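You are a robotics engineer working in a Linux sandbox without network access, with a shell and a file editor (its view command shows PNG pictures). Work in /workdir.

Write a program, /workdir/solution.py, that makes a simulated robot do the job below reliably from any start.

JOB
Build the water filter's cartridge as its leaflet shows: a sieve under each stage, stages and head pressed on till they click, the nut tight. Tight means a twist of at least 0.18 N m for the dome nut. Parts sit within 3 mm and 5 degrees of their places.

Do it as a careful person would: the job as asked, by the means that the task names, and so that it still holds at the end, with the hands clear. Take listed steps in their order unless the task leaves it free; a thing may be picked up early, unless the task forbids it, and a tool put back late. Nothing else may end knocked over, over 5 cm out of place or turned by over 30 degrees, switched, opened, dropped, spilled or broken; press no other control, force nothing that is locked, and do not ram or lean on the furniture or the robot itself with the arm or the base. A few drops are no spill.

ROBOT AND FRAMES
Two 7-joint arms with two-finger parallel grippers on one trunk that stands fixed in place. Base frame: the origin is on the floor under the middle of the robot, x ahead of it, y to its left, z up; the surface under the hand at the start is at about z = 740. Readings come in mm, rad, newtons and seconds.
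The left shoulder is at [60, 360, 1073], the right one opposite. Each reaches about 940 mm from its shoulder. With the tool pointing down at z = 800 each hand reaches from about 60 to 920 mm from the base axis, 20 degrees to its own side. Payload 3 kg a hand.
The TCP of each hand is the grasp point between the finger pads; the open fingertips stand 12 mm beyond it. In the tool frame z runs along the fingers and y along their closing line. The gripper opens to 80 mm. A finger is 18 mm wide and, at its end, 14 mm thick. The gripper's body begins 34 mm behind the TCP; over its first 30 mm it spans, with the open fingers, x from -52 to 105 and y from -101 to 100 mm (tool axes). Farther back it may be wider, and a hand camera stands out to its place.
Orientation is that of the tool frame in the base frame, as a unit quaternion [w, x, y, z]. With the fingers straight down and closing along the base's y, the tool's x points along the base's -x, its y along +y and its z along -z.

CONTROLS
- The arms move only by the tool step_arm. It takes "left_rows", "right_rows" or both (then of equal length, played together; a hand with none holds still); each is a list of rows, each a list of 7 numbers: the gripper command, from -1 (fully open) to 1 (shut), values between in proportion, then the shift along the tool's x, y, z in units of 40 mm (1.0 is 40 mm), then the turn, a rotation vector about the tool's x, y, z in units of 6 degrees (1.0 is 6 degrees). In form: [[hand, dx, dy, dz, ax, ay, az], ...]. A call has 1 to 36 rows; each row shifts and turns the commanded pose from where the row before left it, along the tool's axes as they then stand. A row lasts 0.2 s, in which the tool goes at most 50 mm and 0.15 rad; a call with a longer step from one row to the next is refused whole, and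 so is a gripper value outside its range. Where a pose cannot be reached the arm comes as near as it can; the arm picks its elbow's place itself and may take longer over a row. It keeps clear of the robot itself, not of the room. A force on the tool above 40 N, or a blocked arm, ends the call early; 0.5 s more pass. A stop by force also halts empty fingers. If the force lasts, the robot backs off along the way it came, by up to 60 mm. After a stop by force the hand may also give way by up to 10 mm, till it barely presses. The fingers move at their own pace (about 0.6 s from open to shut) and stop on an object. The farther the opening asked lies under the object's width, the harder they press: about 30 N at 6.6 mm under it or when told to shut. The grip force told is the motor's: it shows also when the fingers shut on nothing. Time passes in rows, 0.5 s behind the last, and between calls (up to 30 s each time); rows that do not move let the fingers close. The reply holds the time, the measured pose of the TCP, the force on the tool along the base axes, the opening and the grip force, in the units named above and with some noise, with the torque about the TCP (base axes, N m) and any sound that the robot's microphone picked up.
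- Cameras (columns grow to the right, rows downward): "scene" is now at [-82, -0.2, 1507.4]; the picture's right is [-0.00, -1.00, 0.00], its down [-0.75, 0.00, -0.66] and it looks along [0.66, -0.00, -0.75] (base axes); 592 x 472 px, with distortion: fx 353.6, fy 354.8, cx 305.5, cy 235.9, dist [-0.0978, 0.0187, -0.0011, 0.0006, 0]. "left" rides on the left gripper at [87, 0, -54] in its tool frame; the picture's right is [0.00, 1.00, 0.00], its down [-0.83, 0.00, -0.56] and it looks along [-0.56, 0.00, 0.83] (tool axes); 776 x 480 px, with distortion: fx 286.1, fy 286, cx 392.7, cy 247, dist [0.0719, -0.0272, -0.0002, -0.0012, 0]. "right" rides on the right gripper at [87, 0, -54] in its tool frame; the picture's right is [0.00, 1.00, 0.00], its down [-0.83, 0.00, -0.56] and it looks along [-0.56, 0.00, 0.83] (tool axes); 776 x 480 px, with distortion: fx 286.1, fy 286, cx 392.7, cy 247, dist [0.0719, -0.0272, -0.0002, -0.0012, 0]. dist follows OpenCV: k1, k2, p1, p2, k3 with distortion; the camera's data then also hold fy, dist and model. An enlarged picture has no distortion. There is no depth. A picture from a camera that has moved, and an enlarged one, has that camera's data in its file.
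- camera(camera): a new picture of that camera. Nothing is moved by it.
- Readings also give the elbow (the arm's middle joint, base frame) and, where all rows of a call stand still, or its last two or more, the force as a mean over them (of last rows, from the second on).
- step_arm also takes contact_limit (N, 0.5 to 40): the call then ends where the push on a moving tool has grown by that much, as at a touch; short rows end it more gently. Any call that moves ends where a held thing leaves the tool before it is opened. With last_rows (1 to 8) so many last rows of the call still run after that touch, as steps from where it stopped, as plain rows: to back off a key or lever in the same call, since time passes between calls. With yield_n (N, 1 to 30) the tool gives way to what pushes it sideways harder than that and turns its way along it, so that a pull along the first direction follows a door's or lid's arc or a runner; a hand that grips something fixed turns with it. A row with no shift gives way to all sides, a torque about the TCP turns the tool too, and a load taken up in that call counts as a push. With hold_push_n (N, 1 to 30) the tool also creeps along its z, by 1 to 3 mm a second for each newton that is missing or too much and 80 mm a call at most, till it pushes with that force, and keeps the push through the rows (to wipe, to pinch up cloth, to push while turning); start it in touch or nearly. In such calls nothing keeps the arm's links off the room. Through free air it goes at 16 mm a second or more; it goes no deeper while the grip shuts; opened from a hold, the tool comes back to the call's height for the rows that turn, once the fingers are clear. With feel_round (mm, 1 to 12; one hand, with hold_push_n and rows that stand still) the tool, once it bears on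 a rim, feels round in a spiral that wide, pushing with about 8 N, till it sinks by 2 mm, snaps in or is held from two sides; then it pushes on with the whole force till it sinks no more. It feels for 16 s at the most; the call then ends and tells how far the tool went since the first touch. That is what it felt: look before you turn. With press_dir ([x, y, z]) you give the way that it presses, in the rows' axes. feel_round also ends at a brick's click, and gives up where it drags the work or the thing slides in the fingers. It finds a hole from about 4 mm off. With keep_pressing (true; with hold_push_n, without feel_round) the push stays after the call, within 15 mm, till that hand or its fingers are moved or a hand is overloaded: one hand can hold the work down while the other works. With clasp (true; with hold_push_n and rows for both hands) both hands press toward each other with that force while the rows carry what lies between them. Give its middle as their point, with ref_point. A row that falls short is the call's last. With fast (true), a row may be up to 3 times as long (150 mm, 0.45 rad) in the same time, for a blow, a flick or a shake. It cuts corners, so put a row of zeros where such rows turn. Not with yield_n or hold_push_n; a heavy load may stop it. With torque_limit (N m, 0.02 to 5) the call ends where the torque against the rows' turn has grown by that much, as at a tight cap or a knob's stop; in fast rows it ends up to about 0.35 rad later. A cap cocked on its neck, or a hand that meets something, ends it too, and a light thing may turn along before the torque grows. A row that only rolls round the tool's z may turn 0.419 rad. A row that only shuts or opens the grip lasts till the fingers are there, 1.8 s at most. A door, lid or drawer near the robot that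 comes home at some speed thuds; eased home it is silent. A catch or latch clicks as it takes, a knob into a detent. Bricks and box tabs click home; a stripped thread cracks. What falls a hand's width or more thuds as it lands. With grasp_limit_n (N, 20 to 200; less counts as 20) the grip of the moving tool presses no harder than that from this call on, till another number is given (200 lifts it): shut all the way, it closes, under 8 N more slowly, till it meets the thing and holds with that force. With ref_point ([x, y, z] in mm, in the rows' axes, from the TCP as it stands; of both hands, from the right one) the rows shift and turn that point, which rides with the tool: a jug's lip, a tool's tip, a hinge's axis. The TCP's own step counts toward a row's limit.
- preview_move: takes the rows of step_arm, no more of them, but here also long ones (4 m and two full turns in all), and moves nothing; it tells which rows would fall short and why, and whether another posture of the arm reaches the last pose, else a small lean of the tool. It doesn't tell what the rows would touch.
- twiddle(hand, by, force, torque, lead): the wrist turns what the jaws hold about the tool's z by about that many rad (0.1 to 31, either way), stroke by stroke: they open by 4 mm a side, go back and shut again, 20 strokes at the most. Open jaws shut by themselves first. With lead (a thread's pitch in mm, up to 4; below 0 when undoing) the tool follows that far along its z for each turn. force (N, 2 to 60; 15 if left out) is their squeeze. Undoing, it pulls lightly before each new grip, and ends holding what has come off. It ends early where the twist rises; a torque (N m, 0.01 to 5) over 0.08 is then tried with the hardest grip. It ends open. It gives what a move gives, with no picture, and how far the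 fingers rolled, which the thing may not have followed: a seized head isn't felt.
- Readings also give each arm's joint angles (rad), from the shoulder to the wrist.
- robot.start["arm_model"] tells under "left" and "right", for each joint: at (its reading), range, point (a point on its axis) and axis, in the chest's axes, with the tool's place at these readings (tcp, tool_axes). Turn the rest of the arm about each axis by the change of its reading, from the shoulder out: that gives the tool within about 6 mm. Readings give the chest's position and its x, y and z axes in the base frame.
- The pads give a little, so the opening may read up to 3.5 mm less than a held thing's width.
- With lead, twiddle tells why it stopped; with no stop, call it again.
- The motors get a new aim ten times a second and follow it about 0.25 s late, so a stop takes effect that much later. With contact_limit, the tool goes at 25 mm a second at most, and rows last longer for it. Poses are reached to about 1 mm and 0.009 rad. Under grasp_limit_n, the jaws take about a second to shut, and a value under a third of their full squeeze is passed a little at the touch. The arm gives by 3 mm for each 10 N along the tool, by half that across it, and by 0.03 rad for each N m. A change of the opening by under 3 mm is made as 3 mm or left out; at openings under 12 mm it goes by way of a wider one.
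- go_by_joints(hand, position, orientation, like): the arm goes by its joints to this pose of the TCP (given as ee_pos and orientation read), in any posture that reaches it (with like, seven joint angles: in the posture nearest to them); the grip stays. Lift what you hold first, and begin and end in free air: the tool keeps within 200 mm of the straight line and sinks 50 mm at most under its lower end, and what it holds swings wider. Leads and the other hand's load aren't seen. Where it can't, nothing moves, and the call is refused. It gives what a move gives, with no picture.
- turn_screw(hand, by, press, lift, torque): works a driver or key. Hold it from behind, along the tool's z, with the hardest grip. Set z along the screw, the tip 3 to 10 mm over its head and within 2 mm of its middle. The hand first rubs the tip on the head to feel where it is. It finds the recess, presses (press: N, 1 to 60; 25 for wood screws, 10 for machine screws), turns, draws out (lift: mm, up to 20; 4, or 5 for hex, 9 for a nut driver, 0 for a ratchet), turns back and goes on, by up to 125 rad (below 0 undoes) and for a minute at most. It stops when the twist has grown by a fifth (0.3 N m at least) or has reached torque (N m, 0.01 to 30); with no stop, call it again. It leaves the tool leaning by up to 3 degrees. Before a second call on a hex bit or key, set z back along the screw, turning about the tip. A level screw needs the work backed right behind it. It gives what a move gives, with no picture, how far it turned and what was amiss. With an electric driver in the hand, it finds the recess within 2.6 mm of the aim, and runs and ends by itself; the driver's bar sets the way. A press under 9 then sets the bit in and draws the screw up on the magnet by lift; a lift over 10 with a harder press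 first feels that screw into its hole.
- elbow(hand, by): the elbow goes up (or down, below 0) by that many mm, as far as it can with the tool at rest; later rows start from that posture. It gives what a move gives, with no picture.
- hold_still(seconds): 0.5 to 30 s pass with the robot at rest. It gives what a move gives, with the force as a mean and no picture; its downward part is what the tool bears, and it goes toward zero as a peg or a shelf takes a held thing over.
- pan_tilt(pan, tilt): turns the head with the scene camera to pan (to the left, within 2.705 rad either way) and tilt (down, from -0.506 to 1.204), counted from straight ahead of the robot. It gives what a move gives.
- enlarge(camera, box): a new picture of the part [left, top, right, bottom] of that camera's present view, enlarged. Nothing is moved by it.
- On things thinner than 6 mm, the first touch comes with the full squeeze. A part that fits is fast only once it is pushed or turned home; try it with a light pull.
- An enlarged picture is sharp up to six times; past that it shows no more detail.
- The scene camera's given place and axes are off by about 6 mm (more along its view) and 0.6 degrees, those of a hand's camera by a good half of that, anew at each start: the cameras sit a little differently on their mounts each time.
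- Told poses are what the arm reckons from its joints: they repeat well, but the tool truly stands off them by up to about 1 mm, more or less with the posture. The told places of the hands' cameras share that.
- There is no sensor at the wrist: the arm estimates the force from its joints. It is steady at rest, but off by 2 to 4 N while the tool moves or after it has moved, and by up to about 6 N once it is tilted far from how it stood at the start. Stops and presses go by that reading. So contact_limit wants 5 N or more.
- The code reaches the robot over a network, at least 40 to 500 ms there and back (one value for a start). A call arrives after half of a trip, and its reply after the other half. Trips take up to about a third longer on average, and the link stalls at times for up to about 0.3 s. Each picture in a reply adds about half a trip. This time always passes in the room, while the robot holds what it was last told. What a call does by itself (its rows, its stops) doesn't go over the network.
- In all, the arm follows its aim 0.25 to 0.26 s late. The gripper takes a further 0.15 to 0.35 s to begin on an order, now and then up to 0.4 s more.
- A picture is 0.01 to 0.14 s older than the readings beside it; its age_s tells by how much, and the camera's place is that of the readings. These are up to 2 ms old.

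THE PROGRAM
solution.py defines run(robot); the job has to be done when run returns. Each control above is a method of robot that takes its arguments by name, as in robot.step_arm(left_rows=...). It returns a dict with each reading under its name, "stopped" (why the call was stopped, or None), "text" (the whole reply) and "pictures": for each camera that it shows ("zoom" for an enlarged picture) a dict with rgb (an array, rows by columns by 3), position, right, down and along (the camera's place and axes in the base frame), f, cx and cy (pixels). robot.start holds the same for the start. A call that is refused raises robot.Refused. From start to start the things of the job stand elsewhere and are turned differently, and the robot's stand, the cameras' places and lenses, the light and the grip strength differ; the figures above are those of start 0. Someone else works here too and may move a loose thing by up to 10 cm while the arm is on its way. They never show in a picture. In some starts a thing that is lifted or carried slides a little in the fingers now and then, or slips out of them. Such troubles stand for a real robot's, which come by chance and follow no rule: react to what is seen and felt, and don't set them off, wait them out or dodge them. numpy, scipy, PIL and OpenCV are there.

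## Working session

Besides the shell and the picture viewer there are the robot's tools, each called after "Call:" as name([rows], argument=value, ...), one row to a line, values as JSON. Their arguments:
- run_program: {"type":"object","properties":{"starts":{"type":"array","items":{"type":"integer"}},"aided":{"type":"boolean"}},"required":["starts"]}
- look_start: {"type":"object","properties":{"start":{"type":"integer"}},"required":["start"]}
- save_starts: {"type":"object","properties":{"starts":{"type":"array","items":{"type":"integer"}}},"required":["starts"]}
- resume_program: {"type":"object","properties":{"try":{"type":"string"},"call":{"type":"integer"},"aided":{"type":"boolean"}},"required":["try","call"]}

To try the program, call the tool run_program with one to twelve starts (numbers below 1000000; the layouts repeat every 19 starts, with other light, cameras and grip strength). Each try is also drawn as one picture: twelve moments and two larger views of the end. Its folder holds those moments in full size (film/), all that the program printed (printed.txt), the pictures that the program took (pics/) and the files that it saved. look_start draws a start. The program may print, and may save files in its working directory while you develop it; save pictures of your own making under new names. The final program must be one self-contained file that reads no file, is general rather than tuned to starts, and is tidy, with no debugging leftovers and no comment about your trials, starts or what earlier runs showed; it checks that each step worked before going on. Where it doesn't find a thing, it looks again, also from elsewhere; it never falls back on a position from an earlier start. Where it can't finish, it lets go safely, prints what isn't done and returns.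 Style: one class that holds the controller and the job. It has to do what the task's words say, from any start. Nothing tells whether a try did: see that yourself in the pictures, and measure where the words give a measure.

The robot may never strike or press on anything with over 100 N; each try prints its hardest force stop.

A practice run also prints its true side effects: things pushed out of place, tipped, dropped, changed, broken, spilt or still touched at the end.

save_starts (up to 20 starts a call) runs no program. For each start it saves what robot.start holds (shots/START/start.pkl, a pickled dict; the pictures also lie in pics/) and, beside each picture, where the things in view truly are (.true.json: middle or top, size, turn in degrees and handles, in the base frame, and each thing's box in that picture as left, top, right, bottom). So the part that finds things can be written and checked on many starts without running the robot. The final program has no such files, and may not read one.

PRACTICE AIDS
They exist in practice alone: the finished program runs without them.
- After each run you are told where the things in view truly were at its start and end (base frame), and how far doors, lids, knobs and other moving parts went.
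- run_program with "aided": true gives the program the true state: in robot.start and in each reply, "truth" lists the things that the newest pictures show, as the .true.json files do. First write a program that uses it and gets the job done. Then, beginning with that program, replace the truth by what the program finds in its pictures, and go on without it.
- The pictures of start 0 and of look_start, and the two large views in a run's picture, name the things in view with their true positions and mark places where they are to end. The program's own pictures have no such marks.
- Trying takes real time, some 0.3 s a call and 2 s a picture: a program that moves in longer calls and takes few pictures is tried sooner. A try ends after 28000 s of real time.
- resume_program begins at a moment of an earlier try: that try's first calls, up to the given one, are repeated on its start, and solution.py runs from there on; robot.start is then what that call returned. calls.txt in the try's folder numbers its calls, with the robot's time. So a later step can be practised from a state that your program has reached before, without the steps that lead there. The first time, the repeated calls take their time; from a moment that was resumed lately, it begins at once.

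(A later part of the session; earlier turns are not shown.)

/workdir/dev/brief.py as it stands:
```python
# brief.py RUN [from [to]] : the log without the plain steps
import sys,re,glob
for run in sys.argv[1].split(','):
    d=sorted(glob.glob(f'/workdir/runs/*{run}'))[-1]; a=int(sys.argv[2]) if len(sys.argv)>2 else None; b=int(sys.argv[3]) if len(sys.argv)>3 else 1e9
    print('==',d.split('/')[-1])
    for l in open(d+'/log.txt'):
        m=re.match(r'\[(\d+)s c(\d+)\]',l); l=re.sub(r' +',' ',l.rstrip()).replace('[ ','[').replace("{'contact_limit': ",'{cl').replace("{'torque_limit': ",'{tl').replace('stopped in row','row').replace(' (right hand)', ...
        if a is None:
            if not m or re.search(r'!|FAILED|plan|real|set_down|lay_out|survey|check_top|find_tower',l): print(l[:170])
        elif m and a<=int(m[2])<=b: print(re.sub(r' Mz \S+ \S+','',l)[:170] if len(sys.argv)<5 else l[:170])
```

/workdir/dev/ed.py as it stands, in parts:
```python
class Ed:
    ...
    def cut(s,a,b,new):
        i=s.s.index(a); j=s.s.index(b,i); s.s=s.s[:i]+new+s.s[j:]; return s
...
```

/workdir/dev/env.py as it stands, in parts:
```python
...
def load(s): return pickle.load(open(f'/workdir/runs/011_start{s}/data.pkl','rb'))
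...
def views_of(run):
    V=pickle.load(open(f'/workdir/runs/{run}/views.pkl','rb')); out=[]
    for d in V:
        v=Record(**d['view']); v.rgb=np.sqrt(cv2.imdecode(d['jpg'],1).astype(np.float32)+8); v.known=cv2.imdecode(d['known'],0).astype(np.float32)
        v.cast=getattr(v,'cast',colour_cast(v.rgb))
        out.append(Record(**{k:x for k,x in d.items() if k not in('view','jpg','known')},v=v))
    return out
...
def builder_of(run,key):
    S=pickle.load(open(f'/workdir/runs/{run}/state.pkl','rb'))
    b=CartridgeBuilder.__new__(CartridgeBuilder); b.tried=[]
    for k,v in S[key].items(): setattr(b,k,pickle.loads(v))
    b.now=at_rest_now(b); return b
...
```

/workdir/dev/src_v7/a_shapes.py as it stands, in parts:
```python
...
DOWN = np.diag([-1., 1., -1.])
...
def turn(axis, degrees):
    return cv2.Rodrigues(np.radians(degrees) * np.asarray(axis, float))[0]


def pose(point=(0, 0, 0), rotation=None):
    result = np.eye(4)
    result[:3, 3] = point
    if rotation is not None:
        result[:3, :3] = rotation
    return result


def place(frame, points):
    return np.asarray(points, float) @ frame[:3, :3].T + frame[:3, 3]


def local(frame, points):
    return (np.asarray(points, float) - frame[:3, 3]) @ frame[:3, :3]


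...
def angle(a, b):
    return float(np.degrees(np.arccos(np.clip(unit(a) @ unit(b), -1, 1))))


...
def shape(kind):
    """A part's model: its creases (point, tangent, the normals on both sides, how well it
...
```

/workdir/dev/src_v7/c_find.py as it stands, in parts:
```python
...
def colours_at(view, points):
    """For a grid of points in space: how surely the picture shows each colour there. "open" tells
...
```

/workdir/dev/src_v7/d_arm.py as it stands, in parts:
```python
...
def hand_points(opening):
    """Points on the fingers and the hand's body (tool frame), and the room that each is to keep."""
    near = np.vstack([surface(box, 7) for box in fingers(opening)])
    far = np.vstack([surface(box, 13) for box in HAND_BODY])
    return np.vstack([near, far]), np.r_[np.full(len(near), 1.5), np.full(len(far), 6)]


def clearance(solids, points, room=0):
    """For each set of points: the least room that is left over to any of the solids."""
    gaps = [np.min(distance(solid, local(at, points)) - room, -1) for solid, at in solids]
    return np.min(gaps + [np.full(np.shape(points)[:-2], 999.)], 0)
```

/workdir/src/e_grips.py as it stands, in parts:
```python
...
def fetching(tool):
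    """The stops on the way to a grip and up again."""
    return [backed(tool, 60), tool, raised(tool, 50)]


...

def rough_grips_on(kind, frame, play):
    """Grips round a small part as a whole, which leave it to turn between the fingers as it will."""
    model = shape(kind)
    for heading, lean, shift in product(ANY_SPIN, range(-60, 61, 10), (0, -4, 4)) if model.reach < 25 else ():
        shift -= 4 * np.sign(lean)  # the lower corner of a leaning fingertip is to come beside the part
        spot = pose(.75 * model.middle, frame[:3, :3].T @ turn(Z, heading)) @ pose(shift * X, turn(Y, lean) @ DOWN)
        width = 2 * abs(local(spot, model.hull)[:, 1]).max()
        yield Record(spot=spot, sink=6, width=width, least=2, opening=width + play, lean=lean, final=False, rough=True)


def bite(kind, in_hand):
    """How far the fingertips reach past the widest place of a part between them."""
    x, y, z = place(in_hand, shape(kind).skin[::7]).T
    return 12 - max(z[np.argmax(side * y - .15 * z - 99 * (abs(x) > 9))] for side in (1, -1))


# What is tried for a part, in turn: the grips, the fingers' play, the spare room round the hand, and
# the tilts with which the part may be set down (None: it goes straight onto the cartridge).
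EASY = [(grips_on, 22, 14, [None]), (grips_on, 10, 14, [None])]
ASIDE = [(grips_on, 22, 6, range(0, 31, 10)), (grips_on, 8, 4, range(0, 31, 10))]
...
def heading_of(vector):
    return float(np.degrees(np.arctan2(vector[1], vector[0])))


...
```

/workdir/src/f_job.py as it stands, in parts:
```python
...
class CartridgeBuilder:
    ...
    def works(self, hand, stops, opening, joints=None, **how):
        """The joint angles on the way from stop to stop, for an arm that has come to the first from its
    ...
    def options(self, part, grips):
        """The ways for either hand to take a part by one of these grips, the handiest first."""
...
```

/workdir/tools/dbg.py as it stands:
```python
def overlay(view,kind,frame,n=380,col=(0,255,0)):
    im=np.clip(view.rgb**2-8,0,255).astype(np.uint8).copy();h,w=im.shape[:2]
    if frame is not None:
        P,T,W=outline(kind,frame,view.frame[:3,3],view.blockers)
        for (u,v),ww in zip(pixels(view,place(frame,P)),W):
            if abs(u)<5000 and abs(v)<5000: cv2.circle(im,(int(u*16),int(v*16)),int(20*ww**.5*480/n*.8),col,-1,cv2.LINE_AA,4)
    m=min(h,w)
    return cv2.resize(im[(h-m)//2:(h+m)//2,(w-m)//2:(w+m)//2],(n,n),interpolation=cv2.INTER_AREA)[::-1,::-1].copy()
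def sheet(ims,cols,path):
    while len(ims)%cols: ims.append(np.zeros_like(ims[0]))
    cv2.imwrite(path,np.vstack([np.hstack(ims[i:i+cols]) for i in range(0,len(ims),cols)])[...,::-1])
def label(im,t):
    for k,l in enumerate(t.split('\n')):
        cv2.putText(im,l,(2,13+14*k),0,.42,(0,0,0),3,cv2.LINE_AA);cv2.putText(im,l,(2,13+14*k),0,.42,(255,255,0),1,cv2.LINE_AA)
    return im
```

View /tmp/a.png

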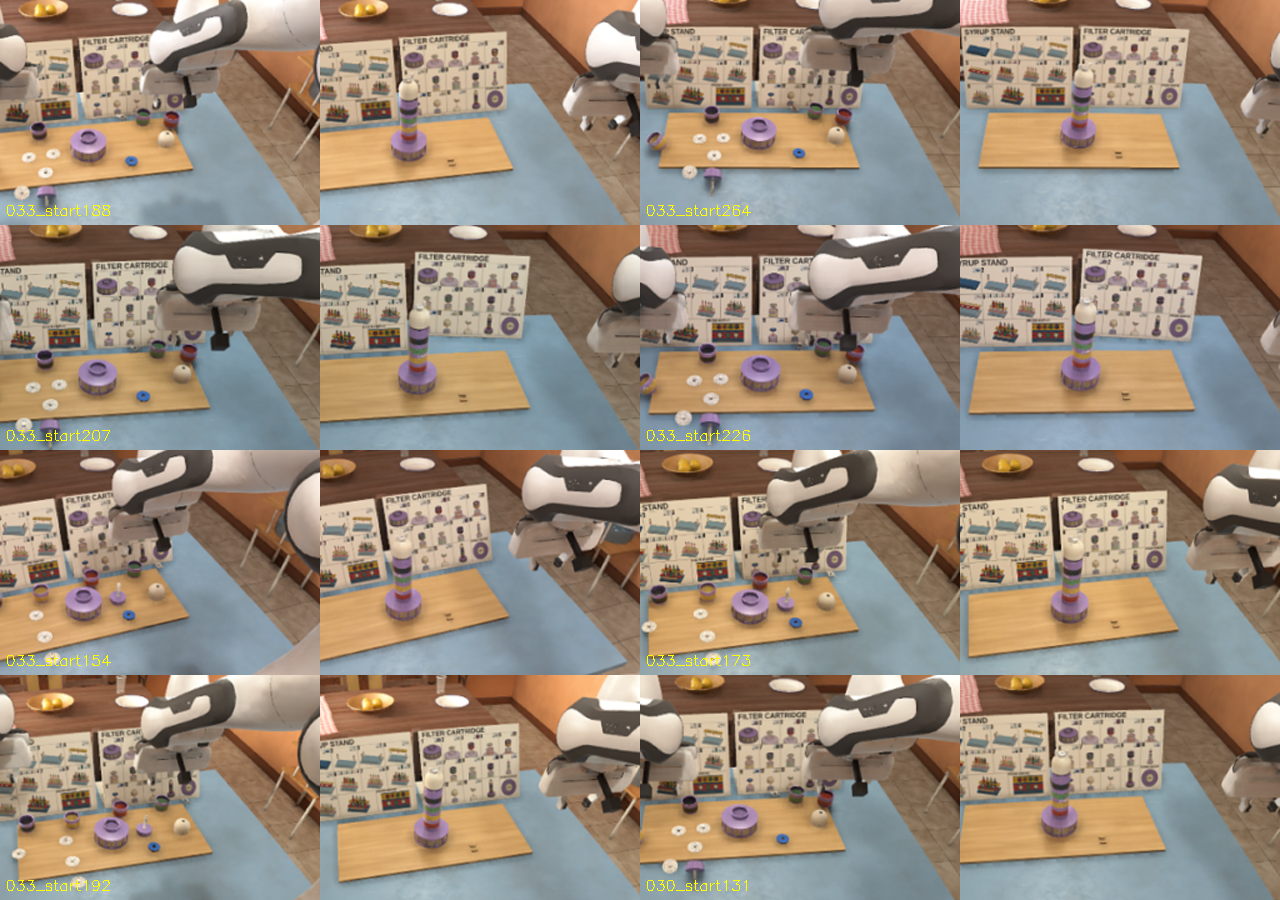

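```bash
cd /workdir && cat > /tmp/t7.py <<'E'
exec(open('/workdir/dev/env.py').read())
run=sys.argv[1]; S=pickle.load(open(f'/workdir/runs/{run}/state.pkl','rb'))
key=[k for k,v in S.items() if len(pickle.loads(v['tower']))==12][0]
b=builder_of(run,key); part=b.loose[0]; f=part.frame
print(f[:3,3], place(f,[(20.85,0,11.5),(-20.85,0,11.5),(19.1,0,20.5),(-19.1,0,20.5)]))
print('nut-leaflet gap',clearance(b.leaflets,place(f,shape('nut').hull)[None]), b.leaflets[1][0])
for gs in (grips_on,rough_grips_on):
  for o in b.options(part,gs('nut',f,8)):
    g,t=o.grip,o.tool
    if not b.works(o.hand,fetching(t),g.opening,touched=[part],spare=-7): continue
    pts,keep=hand_points(round(g.opening))
    fr=[clearance(b.leaflets,place(t,pts[m])[None])[0].round(1) for m in (keep<2,keep>2)]
    print(gs.__name__[:5],o.hand,'w',round(g.width,1),'lean',g.lean,'slope',round(angle(t[:3,2],-Z)),'head',round(heading_of(t[:3,1])-90),t[:3,3],'bite',bite('nut',o.in_hand).round(1),'finger/body to leaflet',*fr,'cost',round(o.cost))
E
OMP_NUM_THREADS=1 python3 /tmp/t7.py 033_start207; grep -n "def find_leaflet" -A32 src/c_find.py
```

```text
[ 876.84 -192.17  752.85] [[ 889.   -171.72  751.83]
 [ 885.93 -212.75  745.05]
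 [ 897.18 -173.5   748.09]
 [ 894.37 -211.08  741.88]]
nut-leaflet gap [4.34] ((0, -260, 3), (60, 260, 305))
rough right w 41.2 lean -20 slope 20 head 15 [ 885.82 -191.71  756.15] bite 4.3 finger/body to leaflet -0.9 15.2 cost 156
rough right w 41.5 lean -20 slope 20 head 0 [ 889.89 -192.22  756.15] bite 3.7 finger/body to leaflet -1.9 15.6 cost 162
rough right w 41.2 lean -20 slope 20 head 15 [ 889.69 -190.68  756.15] bite 3.3 finger/body to leaflet -4.4 11.7 cost 165
rough right w 41.2 lean -20 slope 20 head 15 [ 881.96 -192.75  756.15] bite 2.9 finger/body to leaflet 2.6 18.6 cost 170
rough right w 41.5 lean -20 slope 20 head 0 [ 885.89 -192.22  756.15] bite 2.4 finger/body to leaflet 1.6 19.2 cost 176
rough right w 41.5 lean -20 slope 20 head 0 [ 881.89 -192.22  756.15] bite 1.0 finger/body to leaflet 5.1 22.7 cost 189
rough right w 41.5 lean 30 slope 30 head -180 [ 888.94 -192.22  756.69] bite 3.8 finger/body to leaflet -0.8 5.5 cost 196
rough right w 41.2 lean 30 slope 30 head -165 [ 888.77 -190.92  756.69] bite 3.9 finger/body to leaflet -3.3 4.3 cost 197
rough right w 43.6 lean 40 slope 40 head -195 [ 884.08 -192.25  756.78] bite 5.1 finger/body to leaflet -4.4 13.7 cost 197
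rough right w 43.6 lean 30 slope 30 head -195 [ 881.04 -191.44  756.69] bite 3.2 finger/body to leaflet -2.4 9.8 cost 201
rough right w 41.5 lean 40 slope 40 head -180 [ 888.09 -192.22  756.78] bite 4.4 finger/body to leaflet 0.4 26.8 cost 205
rough right w 41.2 lean 30 slope 30 head -165 [ 884.91 -191.96  756.69] bite 3.0 finger/body to leaflet 0.2 7.8 cost 205
rough right w 41.5 lean 30 slope 30 head -180 [ 884.94 -192.22  756.69] bite 1.8 finger/body to leaflet 2.7 9.0 cost 216
rough right w 43.6 lean 40 slope 40 head -195 [ 880.22 -191.22  756.78] bite 2.5 finger/body to leaflet -1.1 17.0 cost 222
rough right w 41.2 lean 30 slope 30 head -165 [ 881.04 -192.99  756.69] bite 1.0 finger/body to leaflet 3.6 11.3 cost 225
rough right w 41.5 lean 40 slope 40 head -180 [ 884.09 -192.22  756.78] bite 1.8 finger/body to leaflet 3.9 30.3 cost 231
rough right w 41.2 lean 40 slope 40 head -165 [ 884.08 -192.18  756.78] bite 1.7 finger/body to leaflet 1.4 28.9 cost 233
rough right w 41.5 lean 30 slope 30 head -180 [ 880.94 -192.22  756.69] bite -0.2 finger/body to leaflet 6.2 12.5 cost 236
rough right w 41.2 lean 40 slope 40 head -165 [ 887.94 -191.15  756.78] bite 1.1 finger/body to leaflet -2.1 25.4 cost 239
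rough right w 41.6 lean 30 slope 30 head -150 [ 881.34 -193.72  756.69] bite -0.5 finger/body to leaflet -4.3 4.0 cost 239
rough right w 41.6 lean 40 slope 40 head -150 [ 880.6  -194.15  756.78] bite -0.3 finger/body to leaflet -3.0 10.2 cost 251
rough right w 41.5 lean 40 slope 40 head -180 [ 880.09 -192.22  756.78] bite -0.7 finger/body to leaflet 7.5 33.8 cost 257
rough right w 41.2 lean 40 slope 40 head -165 [ 880.22 -193.22  756.78] bite -0.9 finger/body to leaflet 4.9 32.4 cost 259
242:def find_leaflet(views, board, side):
243-    """The leaflet that leans back behind one half of the board: its foot is where the table top ends."""
244-    depths = board[0][1][0] + np.arange(0., 100)
245-    x, y = np.meshgrid(depths, np.arange(-190, 190, 5.), indexing="ij")
246-    lines = []
247-    for heading in range(-6, 7):
248-        frame = board[1] @ pose([0, side * 230, TABLE - BOARD], turn(Z, heading))
249-        table = np.max([colours_at(view, place(frame, np.stack([x, y, 0 * x], -1)))["table"] for view in views], 0)
250-        drop = -gaussian_filter1d(table.mean(1), 2, order=1)
251-        lines.append((drop.max(), frame @ pose(depths[drop.argmax()] * X, turn(Y, 28))))
252-    return ((0, -260, 3), (60, 260, 305)), max(lines, key=lambda line: line[0])[1]
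253-
254-
255-def strongest_spot(views, table, colour, size):
256-    """Where the views show most of a colour that is not known yet: how much, the point and the view."""
257-    spots = []
258-    for view in views:
259-        points, seen = plan_of([view], BOARD + size)
260-        rim = at_height(view, np.insert(table, 2, TABLE, -1), BOARD + size)[..., :2]
261-        on_table = cv2.erode(within(rim, points), np.ones((5, 5)))
262-        amount = cv2.GaussianBlur(cv2.medianBlur(seen[colour], 3) ** 2 * on_table, (0, 0), size / CELL)
263-        if colour == "white":  # the lamps' glare on the table is white too, but has no sharp edges
264-            light = tones(sample(view, points))[..., 2]
265-            edges = abs(cv2.GaussianBlur(light, (0, 0), .8) - cv2.GaussianBlur(light, (0, 0), 3)) * seen["open"]
266-            amount *= np.minimum(10 * cv2.GaussianBlur(edges, (0, 0), size / CELL), 1)
267-        amount /= 1 + np.sum((points - view.frame[:3, 3])[..., :2] ** 2, -1) / 700 ** 2
268-        spots.append((amount.max(), points.reshape(-1, 3)[amount.argmax()], view))
269-    return max(spots, key=lambda spot: spot[0])
```

```bash
cd /workdir && OMP_NUM_THREADS=1 python3 /tmp/t7.py 033_start154 | head -50; python3 dev/brief.py 033_start154 | tail -12;python3 dev/brief.py 033_start173 | tail -12; python3 dev/brief.py 033_start192 | tail -8
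```

```text
[ 850.74 -521.92  753.38] [[ 839.91 -542.02  746.61]
 [ 873.15 -516.85  747.11]
 [ 845.83 -546.84  741.54]
 [ 876.28 -523.78  742.  ]]
nut-leaflet gap [2.66] ((0, -260, 3), (60, 260, 305))
rough right w 36.0 lean -10 slope 10 head 15 [ 861.33 -525.14  755.18] bite 4.9 finger/body to leaflet 1.1 7.7 cost 128
rough right w 41.7 lean -10 slope 10 head 0 [ 861.57 -526.94  755.18] bite 4.5 finger/body to leaflet 5.2 9.4 cost 130
rough right w 36.0 lean -10 slope 10 head 15 [ 857.47 -526.18  755.18] bite 4.2 finger/body to leaflet 4.6 11.1 cost 135
rough right w 36.0 lean -20 slope 20 head 15 [ 860.36 -525.4   756.15] bite 5.1 finger/body to leaflet 2.0 15.8 cost 142
rough right w 44.6 lean -20 slope 20 head -15 [ 860.36 -528.48  756.15] bite 3.9 finger/body to leaflet -2.4 6.1 cost 151
rough right w 41.7 lean -10 slope 10 head 0 [ 853.57 -526.94  755.18] bite 2.0 finger/body to leaflet 12.9 16.4 cost 155
rough right w 36.0 lean -20 slope 20 head 15 [ 856.49 -526.44  756.15] bite 3.7 finger/body to leaflet 5.5 19.3 cost 155
rough right w 44.6 lean -10 slope 10 head -15 [ 857.47 -527.71  755.18] bite 1.8 finger/body to leaflet 0.1 1.5 cost 157
rough right w 36.0 lean -30 slope 30 head 15 [ 859.44 -525.65  756.69] bite 5.6 finger/body to leaflet 3.1 23.4 cost 157
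rough right w 41.7 lean -10 slope 10 head 0 [ 857.57 -526.94  755.18] bite 1.5 finger/body to leaflet 8.9 12.9 cost 161
rough right w 44.6 lean -10 slope 10 head -15 [ 853.6  -526.67  755.18] bite 1.1 finger/body to leaflet 3.4 4.9 cost 164
rough right w 41.7 lean -20 slope 20 head 0 [ 860.56 -526.94  756.15] bite 2.6 finger/body to leaflet 6.1 23.0 cost 165
rough right w 41.7 lean -20 slope 20 head 0 [ 852.56 -526.94  756.15] bite 2.4 finger/body to leaflet 13.2 30.1 cost 166
rough right w 44.6 lean -20 slope 20 head -15 [ 856.49 -527.45  756.15] bite 2.0 finger/body to leaflet 1.0 9.5 cost 170
rough right w 36.0 lean -30 slope 30 head 15 [ 855.58 -526.68  756.69] bite 3.6 finger/body to leaflet 6.5 26.9 cost 171
rough right w 36.0 lean 30 slope 30 head -165 [ 859.44 -525.65  756.69] bite 5.6 finger/body to leaflet 3.1 10.9 cost 173
rough right w 41.7 lean -20 slope 20 head 0 [ 856.56 -526.94  756.15] bite 1.2 finger/body to leaflet 9.6 26.5 cost 179
rough right w 44.6 lean -20 slope 20 head -15 [ 852.63 -526.41  756.15] bite 0.6 finger/body to leaflet 4.3 12.8 cost 183
rough right w 36.0 lean 30 slope 30 head -165 [ 855.58 -526.68  756.69] bite 3.6 finger/body to leaflet 6.5 14.3 cost 187
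rough right w 36.0 lean 40 slope 40 head -165 [ 858.61 -525.87  756.78] bite 6.6 finger/body to leaflet 4.3 30.2 cost 188
rough right w 41.7 lean 30 slope 30 head -180 [ 851.61 -526.94  756.69] bite 3.1 finger/body to leaflet 14.2 20.1 cost 195
rough right w 44.6 lean 30 slope 30 head -195 [ 859.44 -528.24  756.69] bite 3.0 finger/body to leaflet -1.3 10.1 cost 196
rough right w 36.0 lean 40 slope 40 head -165 [ 854.75 -526.91  756.78] bite 4.0 finger/body to leaflet 7.8 33.6 cost 199
rough right w 44.5 lean 40 slope 40 head -210 [ 854.73 -527.01  756.78] bite 3.0 finger/body to leaflet -3.3 2.0 cost 209
rough right w 44.5 lean 30 slope 30 head -210 [ 852.01 -525.44  756.69] bite 1.3 finger/body to leaflet -1.6 -0.8 cost 211
rough right w 41.7 lean 30 slope 30 head -180 [ 859.61 -526.94  756.69] bite 1.1 finger/body to leaflet 7.2 13.0 cost 215
rough right w 44.6 lean 40 slope 40 head -195 [ 858.61 -528.01  756.78] bite 2.6 finger/body to leaflet -0.0 20.0 cost 215
rough right w 44.6 lean 30 slope 30 head -195 [ 855.58 -527.2   756.69] bite 1.0 finger/body to leaflet 2.1 13.5 cost 216
rough right w 41.7 lean 30 slope 30 head -180 [ 855.61 -526.94  756.69] bite -0.9 finger/body to leaflet 10.7 16.5 cost 235
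rough right w 44.5 lean 40 slope 40 head -210 [ 851.27 -525.01  756.78] bite 0.4 finger/body to leaflet -0.4 4.9 cost 235
rough right w 44.6 lean 30 slope 30 head -195 [ 851.71 -526.17  756.69] bite -1.0 finger/body to leaflet 5.4 16.8 cost 236
rough right w 41.7 lean 40 slope 40 head -180 [ 858.75 -526.94  756.78] bite 0.1 finger/body to leaflet 8.4 34.4 cost 239
rough right w 44.6 lean 40 slope 40 head -195 [ 854.75 -526.98  756.78] bite 0.1 finger/body to leaflet 3.3 23.4 cost 241
rough right w 41.7 lean 40 slope 40 head -180 [ 854.75 -526.94  756.78] bite -2.5 finger/body to leaflet 11.9 37.9 cost 265
rough right w 44.6 lean 40 slope 40 head -195 [ 850.89 -525.94  756.78] bite -2.5 finger/body to leaflet 6.7 26.7 cost 266
rough right w 41.7 lean 40 slope 40 head -180 [ 850.75 -526.94  756.78] bite -5.0 finger/body to leaflet 15.5 41.4 cost 291
[837s c419] check_top seal
[848s c427] plan dome ('right', 'w', 58.0, 'open', 80, 'lean', 0, 'slope', 0, 'heading', -15, 'tilt', None, 'spare', 0) 0.2s
[893s c452] plan nut ('right', 'w', 44.6, 'open', 53, 'lean', 30, 'slope', 30, 'heading', -195, 'tilt', 105, 'spare', -5) 4.5s
[914s c458] !! pick the right arm was stopped on its way
[923s c463] plan nut ('right', 'w', 45.0, 'open', 53, 'lean', -10, 'slope', 10, 'heading', -15, 'tilt', 105, 'spare', -5) 4.4s
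[947s c472] set_down right
[971s c484] plan nut ('left', 'w', 28.6, 'open', 37, 'lean', -20, 'slope', 20, 'heading', -45, 'tilt', 0, 'spare', -5) 6.9s
[994s c491] set_down left
[1021s c503] plan nut ('right', 'w', 41.7, 'open', 50, 'lean', -75, 'slope', 49, 'heading', -97, 'tilt', 40, 'spare', 0) 3.5s
[1042s c512] set_down right
[1071s c525] plan nut ('right', 'w', 19.0, 'open', 41, 'lean', 0, 'slope', 0, 'heading', -6, 'tilt', None, 'spare', 0) 0.1s
[1294s c641] real 2690 cpu 255
[499s c290] plan head ('right', 'w', 10.0, 'open', 32, 'lean', 0, 'slope', 0, 'heading', 45, 'tilt', None, 'spare', 0) 0.2s
[538s c313] plan seal ('right', 'w', 41.8, 'open', 64, 'lean', 0, 'slope', 1, 'heading', 15, 'tilt', None, 'spare', 0) 0.2s
[590s c340] check_top seal
[599s c348] plan dome ('right', 'w', 58.0, 'open', 80, 'lean', 0, 'slope', 0, 'heading', -15, 'tilt', None, 'spare', 0) 0.2s
[643s c374] plan nut ('right', 'w', 41.2, 'open', 49, 'lean', 30, 'slope', 30, 'heading', -195, 'tilt', 105, 'spare', -5) 4.2s
[662s c381] !! pick the right arm was stopped on its way
[673s c388] plan nut ('right', 'w', 44.7, 'open', 53, 'lean', -10, 'slope', 10, 'heading', -15, 'tilt', 105, 'spare', -5) 3.9s
[692s c396] set_down right
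[714s c408] plan nut ('right', 'w', 42.3, 'open', 50, 'lean', 50, 'slope', 50, 'heading', 75, 'tilt', 10, 'spare', -5) 23.8s
[753s c416] set_down right
[774s c428] plan nut ('right', 'w', 19.0, 'open', 41, 'lean', 0, 'slope', 0, 'heading', 14, 'tilt', None, 'spare', 0) 0.1s
[983s c546] real 2326 cpu 191
[786s c397] seek#77 check_top nut mark 0.32 score 165 at [680.2 -171.7 1028.2] tilt 10.1 vs guess [-4.2 3.3 -0.8]
[799s c401] survey
[817s c409] plan nut ('right', 'w', 41.6, 'open', 50, 'lean', 50, 'slope', 50, 'heading', -225, 'tilt', 45, 'spare', -5) 13.9s
[846s c416] set_down right
[870s c429] plan nut ('right', 'w', 41.7, 'open', 50, 'lean', 100, 'slope', 24, 'heading', -146, 'tilt', 45, 'spare', 0) 4.8s
[894s c437] set_down right
[919s c450] plan nut ('right', 'w', 19.0, 'open', 41, 'lean', 0, 'slope', 0, 'heading', 12, 'tilt', None, 'spare', 0) 0.1s
[1143s c570] real 2504 cpu 233
```

```bash
cd /workdir && cat > /tmp/t8.py <<'E'
exec(open('/workdir/dev/env.py').read())
print({k:(len(shape(k).skin),len(shape(k).hull),round(shape(k).reach,1)) for k in ('nut','seal','sieve')})
for run,n in (('033_start207',81),('033_start226',77),('033_start188',70),('033_start264',70)):
    S=pickle.load(open(f'/workdir/runs/{run}/state.pkl','rb'))
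    key=[k for k,v in S.items() if len(pickle.loads(v['tower']))==12][0]
    b=builder_of(run,key)
    d=[v for v in views_of(run) if getattr(v,'n',0)==n][0]; f=d.frame; v=d.v
    print(run,place(f,[(20.85,0,11.5),(-20.85,0,11.5),(19.1,0,20.5),(-19.1,0,20.5)]).tolist() and place(f,[(20.85,0,11.5),(-20.85,0,11.5),(19.1,0,20.5),(-19.1,0,20.5)]).round(1).tolist(),'gap',clearance(b.leaflets,place(f,shape('nut').hull)[None]))
    L=b.leaflets[1][1]
    for y in (-140,-155,-225,-240):
        xs=np.arange(880,915,.25); P=np.stack([xs,0*xs+y,0*xs+741],1)[None]
        t=colours_at(v,P)['table'][0]; x=xs[np.argmin(np.gradient(gaussian_filter1d(t,2)))]
        print('   y',y,'edge x',x,'model',round(L[0,3]+(y-L[1,3])*L[0,1]/L[1,1],1))
E
OMP_NUM_THREADS=1 python3 /tmp/t8.py; python3 - <<'E'
import json,glob
for s in (17,36,2,21):
  for f in glob.glob(f'/workdir/shots/{s}/pics/*scene.true.json')+glob.glob(f'/workdir/shots/{s}/*scene.true.json'):
    j=json.load(open(f)); j=j if isinstance(j,list) else j.get('things',j)
    for t in j:
        if 'leaf' in t['name'] or 'nut' in t['name']: print(s,t)
E
```

```text
{'nut': (7687, 94, np.float64(21.9)), 'seal': (2389, 134, np.float64(21.0)), 'sieve': (2995, 135, np.float64(24.4))}
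033_start207 [[886.3, -212.3, 744.8], [889.7, -171.5, 752.3], [894.8, -210.8, 741.9], [898.0, -173.3, 748.8]] gap [4.51]
   y -140 edge x 893.75 model 894.8
   y -155 edge x 895.25 model 896.2
   y -225 edge x 901.5 model 902.6
   y -240 edge x 902.75 model 903.9
033_start226 [[890.0, -172.1, 753.0], [886.7, -213.0, 745.4], [898.2, -173.9, 749.5], [895.3, -211.4, 742.6]] gap [5.63]
   y -140 edge x 893.75 model 896.6
   y -155 edge x 895.25 model 898.0
   y -225 edge x 901.5 model 904.4
   y -240 edge x 902.75 model 905.8
033_start188 [[889.5, -172.1, 752.6], [886.4, -213.0, 745.2], [897.8, -173.9, 749.2], [894.9, -211.4, 742.4]] gap [4.54]
   y -140 edge x 893.5 model 895.1
   y -155 edge x 895.0 model 896.5
   y -225 edge x 901.25 model 902.9
   y -240 edge x 902.5 model 904.3
033_start264 [[886.8, -212.7, 745.0], [890.0, -171.9, 752.9], [895.3, -211.1, 742.2], [898.3, -173.7, 749.4]] gap [5.44]
   y -140 edge x 894.0 model 895.8
   y -155 edge x 895.25 model 897.1
   y -225 edge x 901.75 model 903.6
   y -240 edge x 903.0 model 904.9
17 {'name': 'dome nut', 'centre': [887.0, -192.0, 749.0], 'size': [42.0, 20.0, 21.0], 'yaw': -94.0, 'tilt': 111, 'foot_top_z': [733.0, 765.0]}
17 {'name': 'filter cartridge leaflet', 'centre': [1001.0, -249.0, 873.0], 'size': [420.0, 193.0, 265.0], 'yaw': -85.0, 'tilt': 0, 'foot_top_z': [740.0, 1005.0], 'box': [311, 114, 410, 191]}
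2 {'name': 'dome nut', 'centre': [856.0, -528.0, 748.0], 'size': [42.0, 20.0, 21.0], 'yaw': 37.0, 'tilt': 124, 'foot_top_z': [734.0, 762.0]}
2 {'name': 'syrup stand leaflet', 'centre': [938.0, 66.0, 873.0], 'size': [420.0, 193.0, 265.0], 'yaw': -87.0, 'tilt': 0, 'foot_top_z': [740.0, 1005.0], 'box': [185, 116, 304, 210]}
```

```bash
cd /workdir && cat > /tmp/t9.py <<'E'
exec(open('/workdir/dev/env.py').read())
out=[]
for d in sorted(glob.glob('/workdir/runs/0[23]*/views.pkl')):
    try: V=pickle.load(open(d,'rb'))
    except Exception: continue
    seq=[]
    for v in V:
        if v.get('kind')=='nut' and v['tag']=='inspect':
            f=v['frame']; s=(round(angle(f[:3,2],Z)),round(abs(np.degrees(np.arcsin(f[2,0])))))
            if not seq or np.linalg.norm(f[:3,3]-last[:3,3])>4 or abs(s[0]-seq[-1][0])>8: seq.append(s); out.append((d.split('/')[-2],v['call'],f))
            last=f
    if seq and seq[0][0]>5 or len(seq)>1: print(d.split('/')[-2],int(d.split('start')[1].split('/')[0])%19,seq)
pickle.dump(out,open('/tmp/nuts.pkl','wb'))
E
OMP_NUM_THREADS=1 python3 /tmp/t9.py
```

```text
021_start20 1 [(0, 0), (0, 0), (0, 0), (1, 0), (0, 0)]
022_start20 1 [(1, 0), (0, 0), (0, 0)]
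023_start20 1 [(0, 0), (1, 0)]
024_start40 2 [(124, 0), (94, 3), (123, 0), (89, 21), (40, 26), (124, 1), (51, 22), (122, 0), (0, 0)]
024_start43 5 [(1, 1), (1, 1)]
024_start46 8 [(0, 0), (0, 0), (5, 5), (0, 0)]
024_start56 18 [(0, 0), (126, 38), (0, 0)]
025_start58 1 [(1, 1), (1, 0)]
025_start61 4 [(123, 0), (1, 1)]
025_start62 5 [(1, 1), (1, 1)]
025_start66 9 [(0, 0), (1, 0)]
025_start67 10 [(123, 0), (1, 1)]
026_start77 1 [(1, 0), (0, 0)]
026_start78 2 [(123, 2), (90, 20), (90, 21), (0, 0)]
026_start87 11 [(20, 20), (0, 0)]
026_start90 14 [(1, 1), (0, 0)]
026_start92 16 [(1, 1), (2, 0)]
026_start93 17 [(110, 11), (89, 20), (92, 20), (1, 0)]
026_start94 18 [(0, 0), (0, 0)]
028_start1000 12 [(1, 0), (144, 11), (1, 1), (0, 0)]
028_start1003 15 [(8, 8), (0, 0), (0, 0)]
028_start1004 16 [(1, 0), (1, 1), (1, 1)]
028_start1008 1 [(0, 0), (1, 0)]
028_start1011 4 [(123, 0), (0, 0)]
028_start1018 11 [(18, 18), (0, 0)]
028_start112 17 [(110, 10), (23, 1), (32, 2), (123, 9)]
028_start99 4 [(124, 0), (0, 0)]
029_start112 17 [(85, 24), (124, 2), (1, 0)]
030_start116 2 [(122, 0), (124, 1), (125, 6), (1, 0)]
030_start124 10 [(123, 0), (1, 0)]
030_start131 17 [(110, 10), (0, 0)]
030_start135 2 [(122, 0), (90, 20), (124, 1), (2, 0)]
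030_start150 17 [(110, 10), (94, 9)]
030_start169 17 [(111, 10), (124, 0), (1, 0)]
031_start150 17 [(0, 0), (5, 3)]
032_start150 17 [(4, 3), (0, 0)]
033_start118 4 [(123, 1), (0, 0)]
033_start132 18 [(0, 0), (0, 0)]
033_start154 2 [(123, 1), (89, 20), (124, 1), (1, 0)]
033_start173 2 [(123, 1), (90, 20), (1, 1)]
033_start188 17 [(110, 10), (123, 0), (1, 0)]
033_start192 2 [(122, 2), (91, 21), (106, 54), (123, 2), (124, 0), (1, 0)]
033_start207 17 [(111, 10), (89, 20), (89, 20), (92, 20), (122, 0), (0, 0)]
033_start226 17 [(111, 11), (0, 0), (1, 0)]
033_start264 17 [(110, 11), (123, 0), (2, 0)]
```

```bash
cd /workdir && cp -r src dev/src_v8 && cat dev/ed.py && python3 - <<'E'
exec(open('/workdir/dev/ed.py').read())
with Ed('src/e_grips.py') as e:
    e.cut('def rough_grips_on','# What is tried for a part','''def rough_grips_on(kind, frame, play):
    """Grips round a small part as a whole, which leave it to turn between the fingers as it will."""
    model = shape(kind)
    headings = np.arange(0, 360, 7.5) if model.reach < 25 else ()
    for heading, lean, shift in product(headings, range(-50, 51, 10), (-4.5, -1.5, 1.5, 4.5)):
        shift -= 3 * np.sign(lean)  # the lower corner of a leaning fingertip is to come beside the part
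        spot = pose(.75 * model.middle, frame[:3, :3].T @ turn(Z, heading)) @ pose(shift * X, turn(Y, lean) @ DOWN)
        width = 2 * abs(local(spot, model.hull)[:, 1]).max()
        yield Record(spot=spot, sink=6, width=width, least=2, opening=width + play, lean=lean, final=False, rough=True)


def bite(kind, in_hand):
    """How far the fingertips reach round the widest places of a part between them, less for a grip on the skew."""
    x, y, z = (points := place(in_hand, shape(kind).skin)).T
    x, y, z = points[[np.argmax(side * y - .15 * np.hypot(x, z)) for side in (1, -1)]].T
    return min(12 - z.max(), 10 - abs(x).max(), 5) - 4 * np.hypot(np.ptp(x), np.ptp(z)) / np.ptp(y)


''')
E
cat > /tmp/t7.py <<'E'
exec(open('/workdir/dev/env.py').read())
run=sys.argv[1]; S=pickle.load(open(f'/workdir/runs/{run}/state.pkl','rb'))
key=[k for k,v in S.items() if len(pickle.loads(v['tower']))==12][0]
b=builder_of(run,key); part=b.loose[0]
if len(sys.argv)>2: part.frame=[x for x in pickle.load(open('/tmp/nuts.pkl','rb')) if x[0]==run][int(sys.argv[2])][2]
f=part.frame
print(place(f,[(20.85,0,11.5),(-20.85,0,11.5)]))
t=time.time(); O=b.options(part,rough_grips_on('nut',f,8)); print(len(O),time.time()-t); n=0
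for o in O:
    g,t=o.grip,o.tool
    if bite('nut',o.in_hand)<-1 or not b.works(o.hand,fetching(t),g.opening,touched=[part],spare=-3): continue
    pts,keep=hand_points(round(g.opening))
    fr=[clearance(b.leaflets,place(t,pts[m])[None])[0].round(1) for m in (keep<2,keep>2)]
    print(o.hand,'w',round(g.width,1),'lean',g.lean,'head',round(heading_of(t[:3,1])-90),t[:3,3],'bite',bite('nut',o.in_hand).round(1),'to leaflet',*fr,'cost',round(o.cost))
    n+=1
    if n>=16: break
E
export OMP_NUM_THREADS=1; python3 /tmp/t7.py 033_start207;  python3 /tmp/t7.py 033_start207 1; python3 /tmp/t7.py 033_start154
```

```text
class Ed:
    def __init__(s,p): s.p='/workdir/'+p; s.s=open(s.p).read()
    def rep(s,a,b,n=1):
        assert s.s.count(a)==n,(s.s.count(a),a); s.s=s.s.replace(a,b); return s
    def cut(s,a,b,new):
        i=s.s.index(a); j=s.s.index(b,i); s.s=s.s[:i]+new+s.s[j:]; return s
    def __enter__(s): return s
    def __exit__(s,t,*a):
        if t is None: open(s.p,'w').write(s.s)
[[ 889.   -171.72  751.83]
 [ 885.93 -212.75  745.05]]
1788 0.5342354774475098
right w 41.6 lean -20 head 8 [ 886.37 -191.9   756.15] bite 2.9 to leaflet 2.9 19.4 cost 170
right w 41.2 lean -20 head 15 [ 883.41 -192.36  756.15] bite 2.7 to leaflet 1.3 17.3 cost 172
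right w 41.6 lean -20 head 8 [ 889.34 -191.51  756.15] bite 2.0 to leaflet 0.2 16.8 cost 179
right w 41.6 lean -20 head 8 [ 883.4  -192.29  756.15] bite 1.8 to leaflet 5.5 22.1 cost 180
right w 41.2 lean -20 head 15 [ 880.51 -193.14  756.15] bite 1.6 to leaflet 3.9 19.9 cost 182
right w 41.6 lean -20 head 8 [ 880.42 -192.68  756.15] bite 0.8 to leaflet 8.2 24.7 cost 191
right w 41.5 lean 30 head -180 [ 888.44 -192.22  756.69] bite 3.2 to leaflet -0.4 5.9 cost 202
right w 41.5 lean 30 head -180 [ 885.44 -192.22  756.69] bite 2.9 to leaflet 2.3 8.5 cost 205
right w 41.6 lean 30 head -172 [ 885.43 -192.02  756.69] bite 2.8 to leaflet 4.0 9.5 cost 207
right w 41.2 lean 30 head -165 [ 882.49 -192.61  756.69] bite 2.6 to leaflet 2.3 10.0 cost 209
right w 43.6 lean 30 head -195 [ 879.6  -191.05  756.69] bite 2.2 to leaflet -1.1 11.0 cost 210
right w 41.5 lean 40 head -180 [ 884.59 -192.22  756.78] bite 3.1 to leaflet 3.5 29.9 cost 218
right w 41.2 lean 40 head -165 [ 881.67 -192.83  756.78] bite 3.0 to leaflet 3.6 31.1 cost 220
right w 41.5 lean 30 head -180 [ 882.44 -192.22  756.69] bite 1.4 to leaflet 4.9 11.2 cost 220
right w 41.6 lean 30 head -172 [ 888.4  -191.63  756.69] bite 1.4 to leaflet 1.3 6.9 cost 222
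right w 41.6 lean 30 head -172 [ 882.46 -192.41  756.69] bite 1.3 to leaflet 6.6 12.2 cost 222
[[ 509.78 -214.86  755.72]
 [ 522.05 -252.06  741.43]]
4224 0.8784871101379395
right w 28.0 lean 0 head -67 [ 510.57 -230.48  754.53] bite 2.8 to leaflet 347.2 292.9 cost 117
right w 28.0 lean 10 head -67 [ 509.82 -228.67  755.18] bite 4.2 to leaflet 346.9 290.3 cost 118
right w 28.0 lean 0 head -248 [ 510.57 -230.48  754.53] bite 2.8 to leaflet 347.2 292.9 cost 119
right w 28.0 lean -10 head -248 [ 509.82 -228.67  755.18] bite 4.2 to leaflet 346.9 290.3 cost 120
right w 42.1 lean 0 head -38 [ 511.1  -233.73  754.53] bite 1.6 to leaflet 349.9 307.0 cost 126
right w 27.2 lean -10 head -255 [ 510.62 -228.4   755.18] bite 3.3 to leaflet 346.9 290.9 cost 128
right w 27.2 lean 10 head -75 [ 510.62 -228.4   755.18] bite 3.3 to leaflet 346.9 290.9 cost 128
right w 43.6 lean 0 head 0 [ 510.79 -234.64  754.53] bite 0.7 to leaflet 377.7 344.3 cost 130
right w 43.6 lean 0 head 0 [ 513.79 -234.64  754.53] bite 0.7 to leaflet 374.8 341.3 cost 130
right w 43.6 lean 0 head 0 [ 516.79 -234.64  754.53] bite 0.7 to leaflet 371.8 338.4 cost 130
right w 40.8 lean 0 head 30 [ 513.59 -233.89  754.53] bite 0.6 to leaflet 359.2 325.1 cost 131
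right w 40.8 lean 0 head 30 [ 516.19 -232.39  754.53] bite 0.6 to leaflet 356.5 322.4 cost 131
right w 44.9 lean 0 head -8 [ 510.8  -234.44  754.53] bite 0.7 to leaflet 371.0 343.0 cost 131
right w 44.9 lean 0 head -8 [ 513.78 -234.83  754.53] bite 0.7 to leaflet 368.1 340.1 cost 131
right w 44.9 lean 0 head -8 [ 516.75 -235.23  754.53] bite 0.7 to leaflet 365.2 337.2 cost 131
right w 41.1 lean 0 head 38 [ 511.1  -235.55  754.53] bite 0.7 to leaflet 356.6 318.2 cost 131
[[ 839.91 -542.02  746.61]
 [ 873.15 -516.85  747.11]]
2912 0.6666052341461182
right w 41.7 lean -10 head 0 [ 852.07 -526.94  755.18] bite 0.1 to leaflet 14.3 17.8 cost 174
right w 44.6 lean -10 head -15 [ 855.05 -527.06  755.18] bite -0.4 to leaflet 2.2 3.6 cost 178
right w 43.5 lean -10 head -8 [ 855.07 -527.    755.18] bite -0.4 to leaflet 6.5 13.7 cost 178
right w 41.7 lean -20 head 0 [ 851.06 -526.94  756.15] bite -0.1 to leaflet 14.5 31.4 cost 192
right w 44.6 lean -20 head -15 [ 856.98 -527.58  756.15] bite -0.5 to leaflet 0.6 9.1 cost 194
right w 44.6 lean -20 head -15 [ 854.08 -526.8   756.15] bite -0.6 to leaflet 3.1 11.6 cost 195
right w 43.5 lean -20 head -8 [ 854.06 -526.87  756.15] bite -0.9 to leaflet 7.3 22.6 cost 198
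right w 44.9 lean 40 head -203 [ 855.21 -527.19  756.78] bite 0.3 to leaflet -0.8 12.0 cost 237
right w 44.9 lean 40 head -203 [ 852.43 -526.04  756.78] bite -1.0 to leaflet 1.6 14.4 cost 250
```

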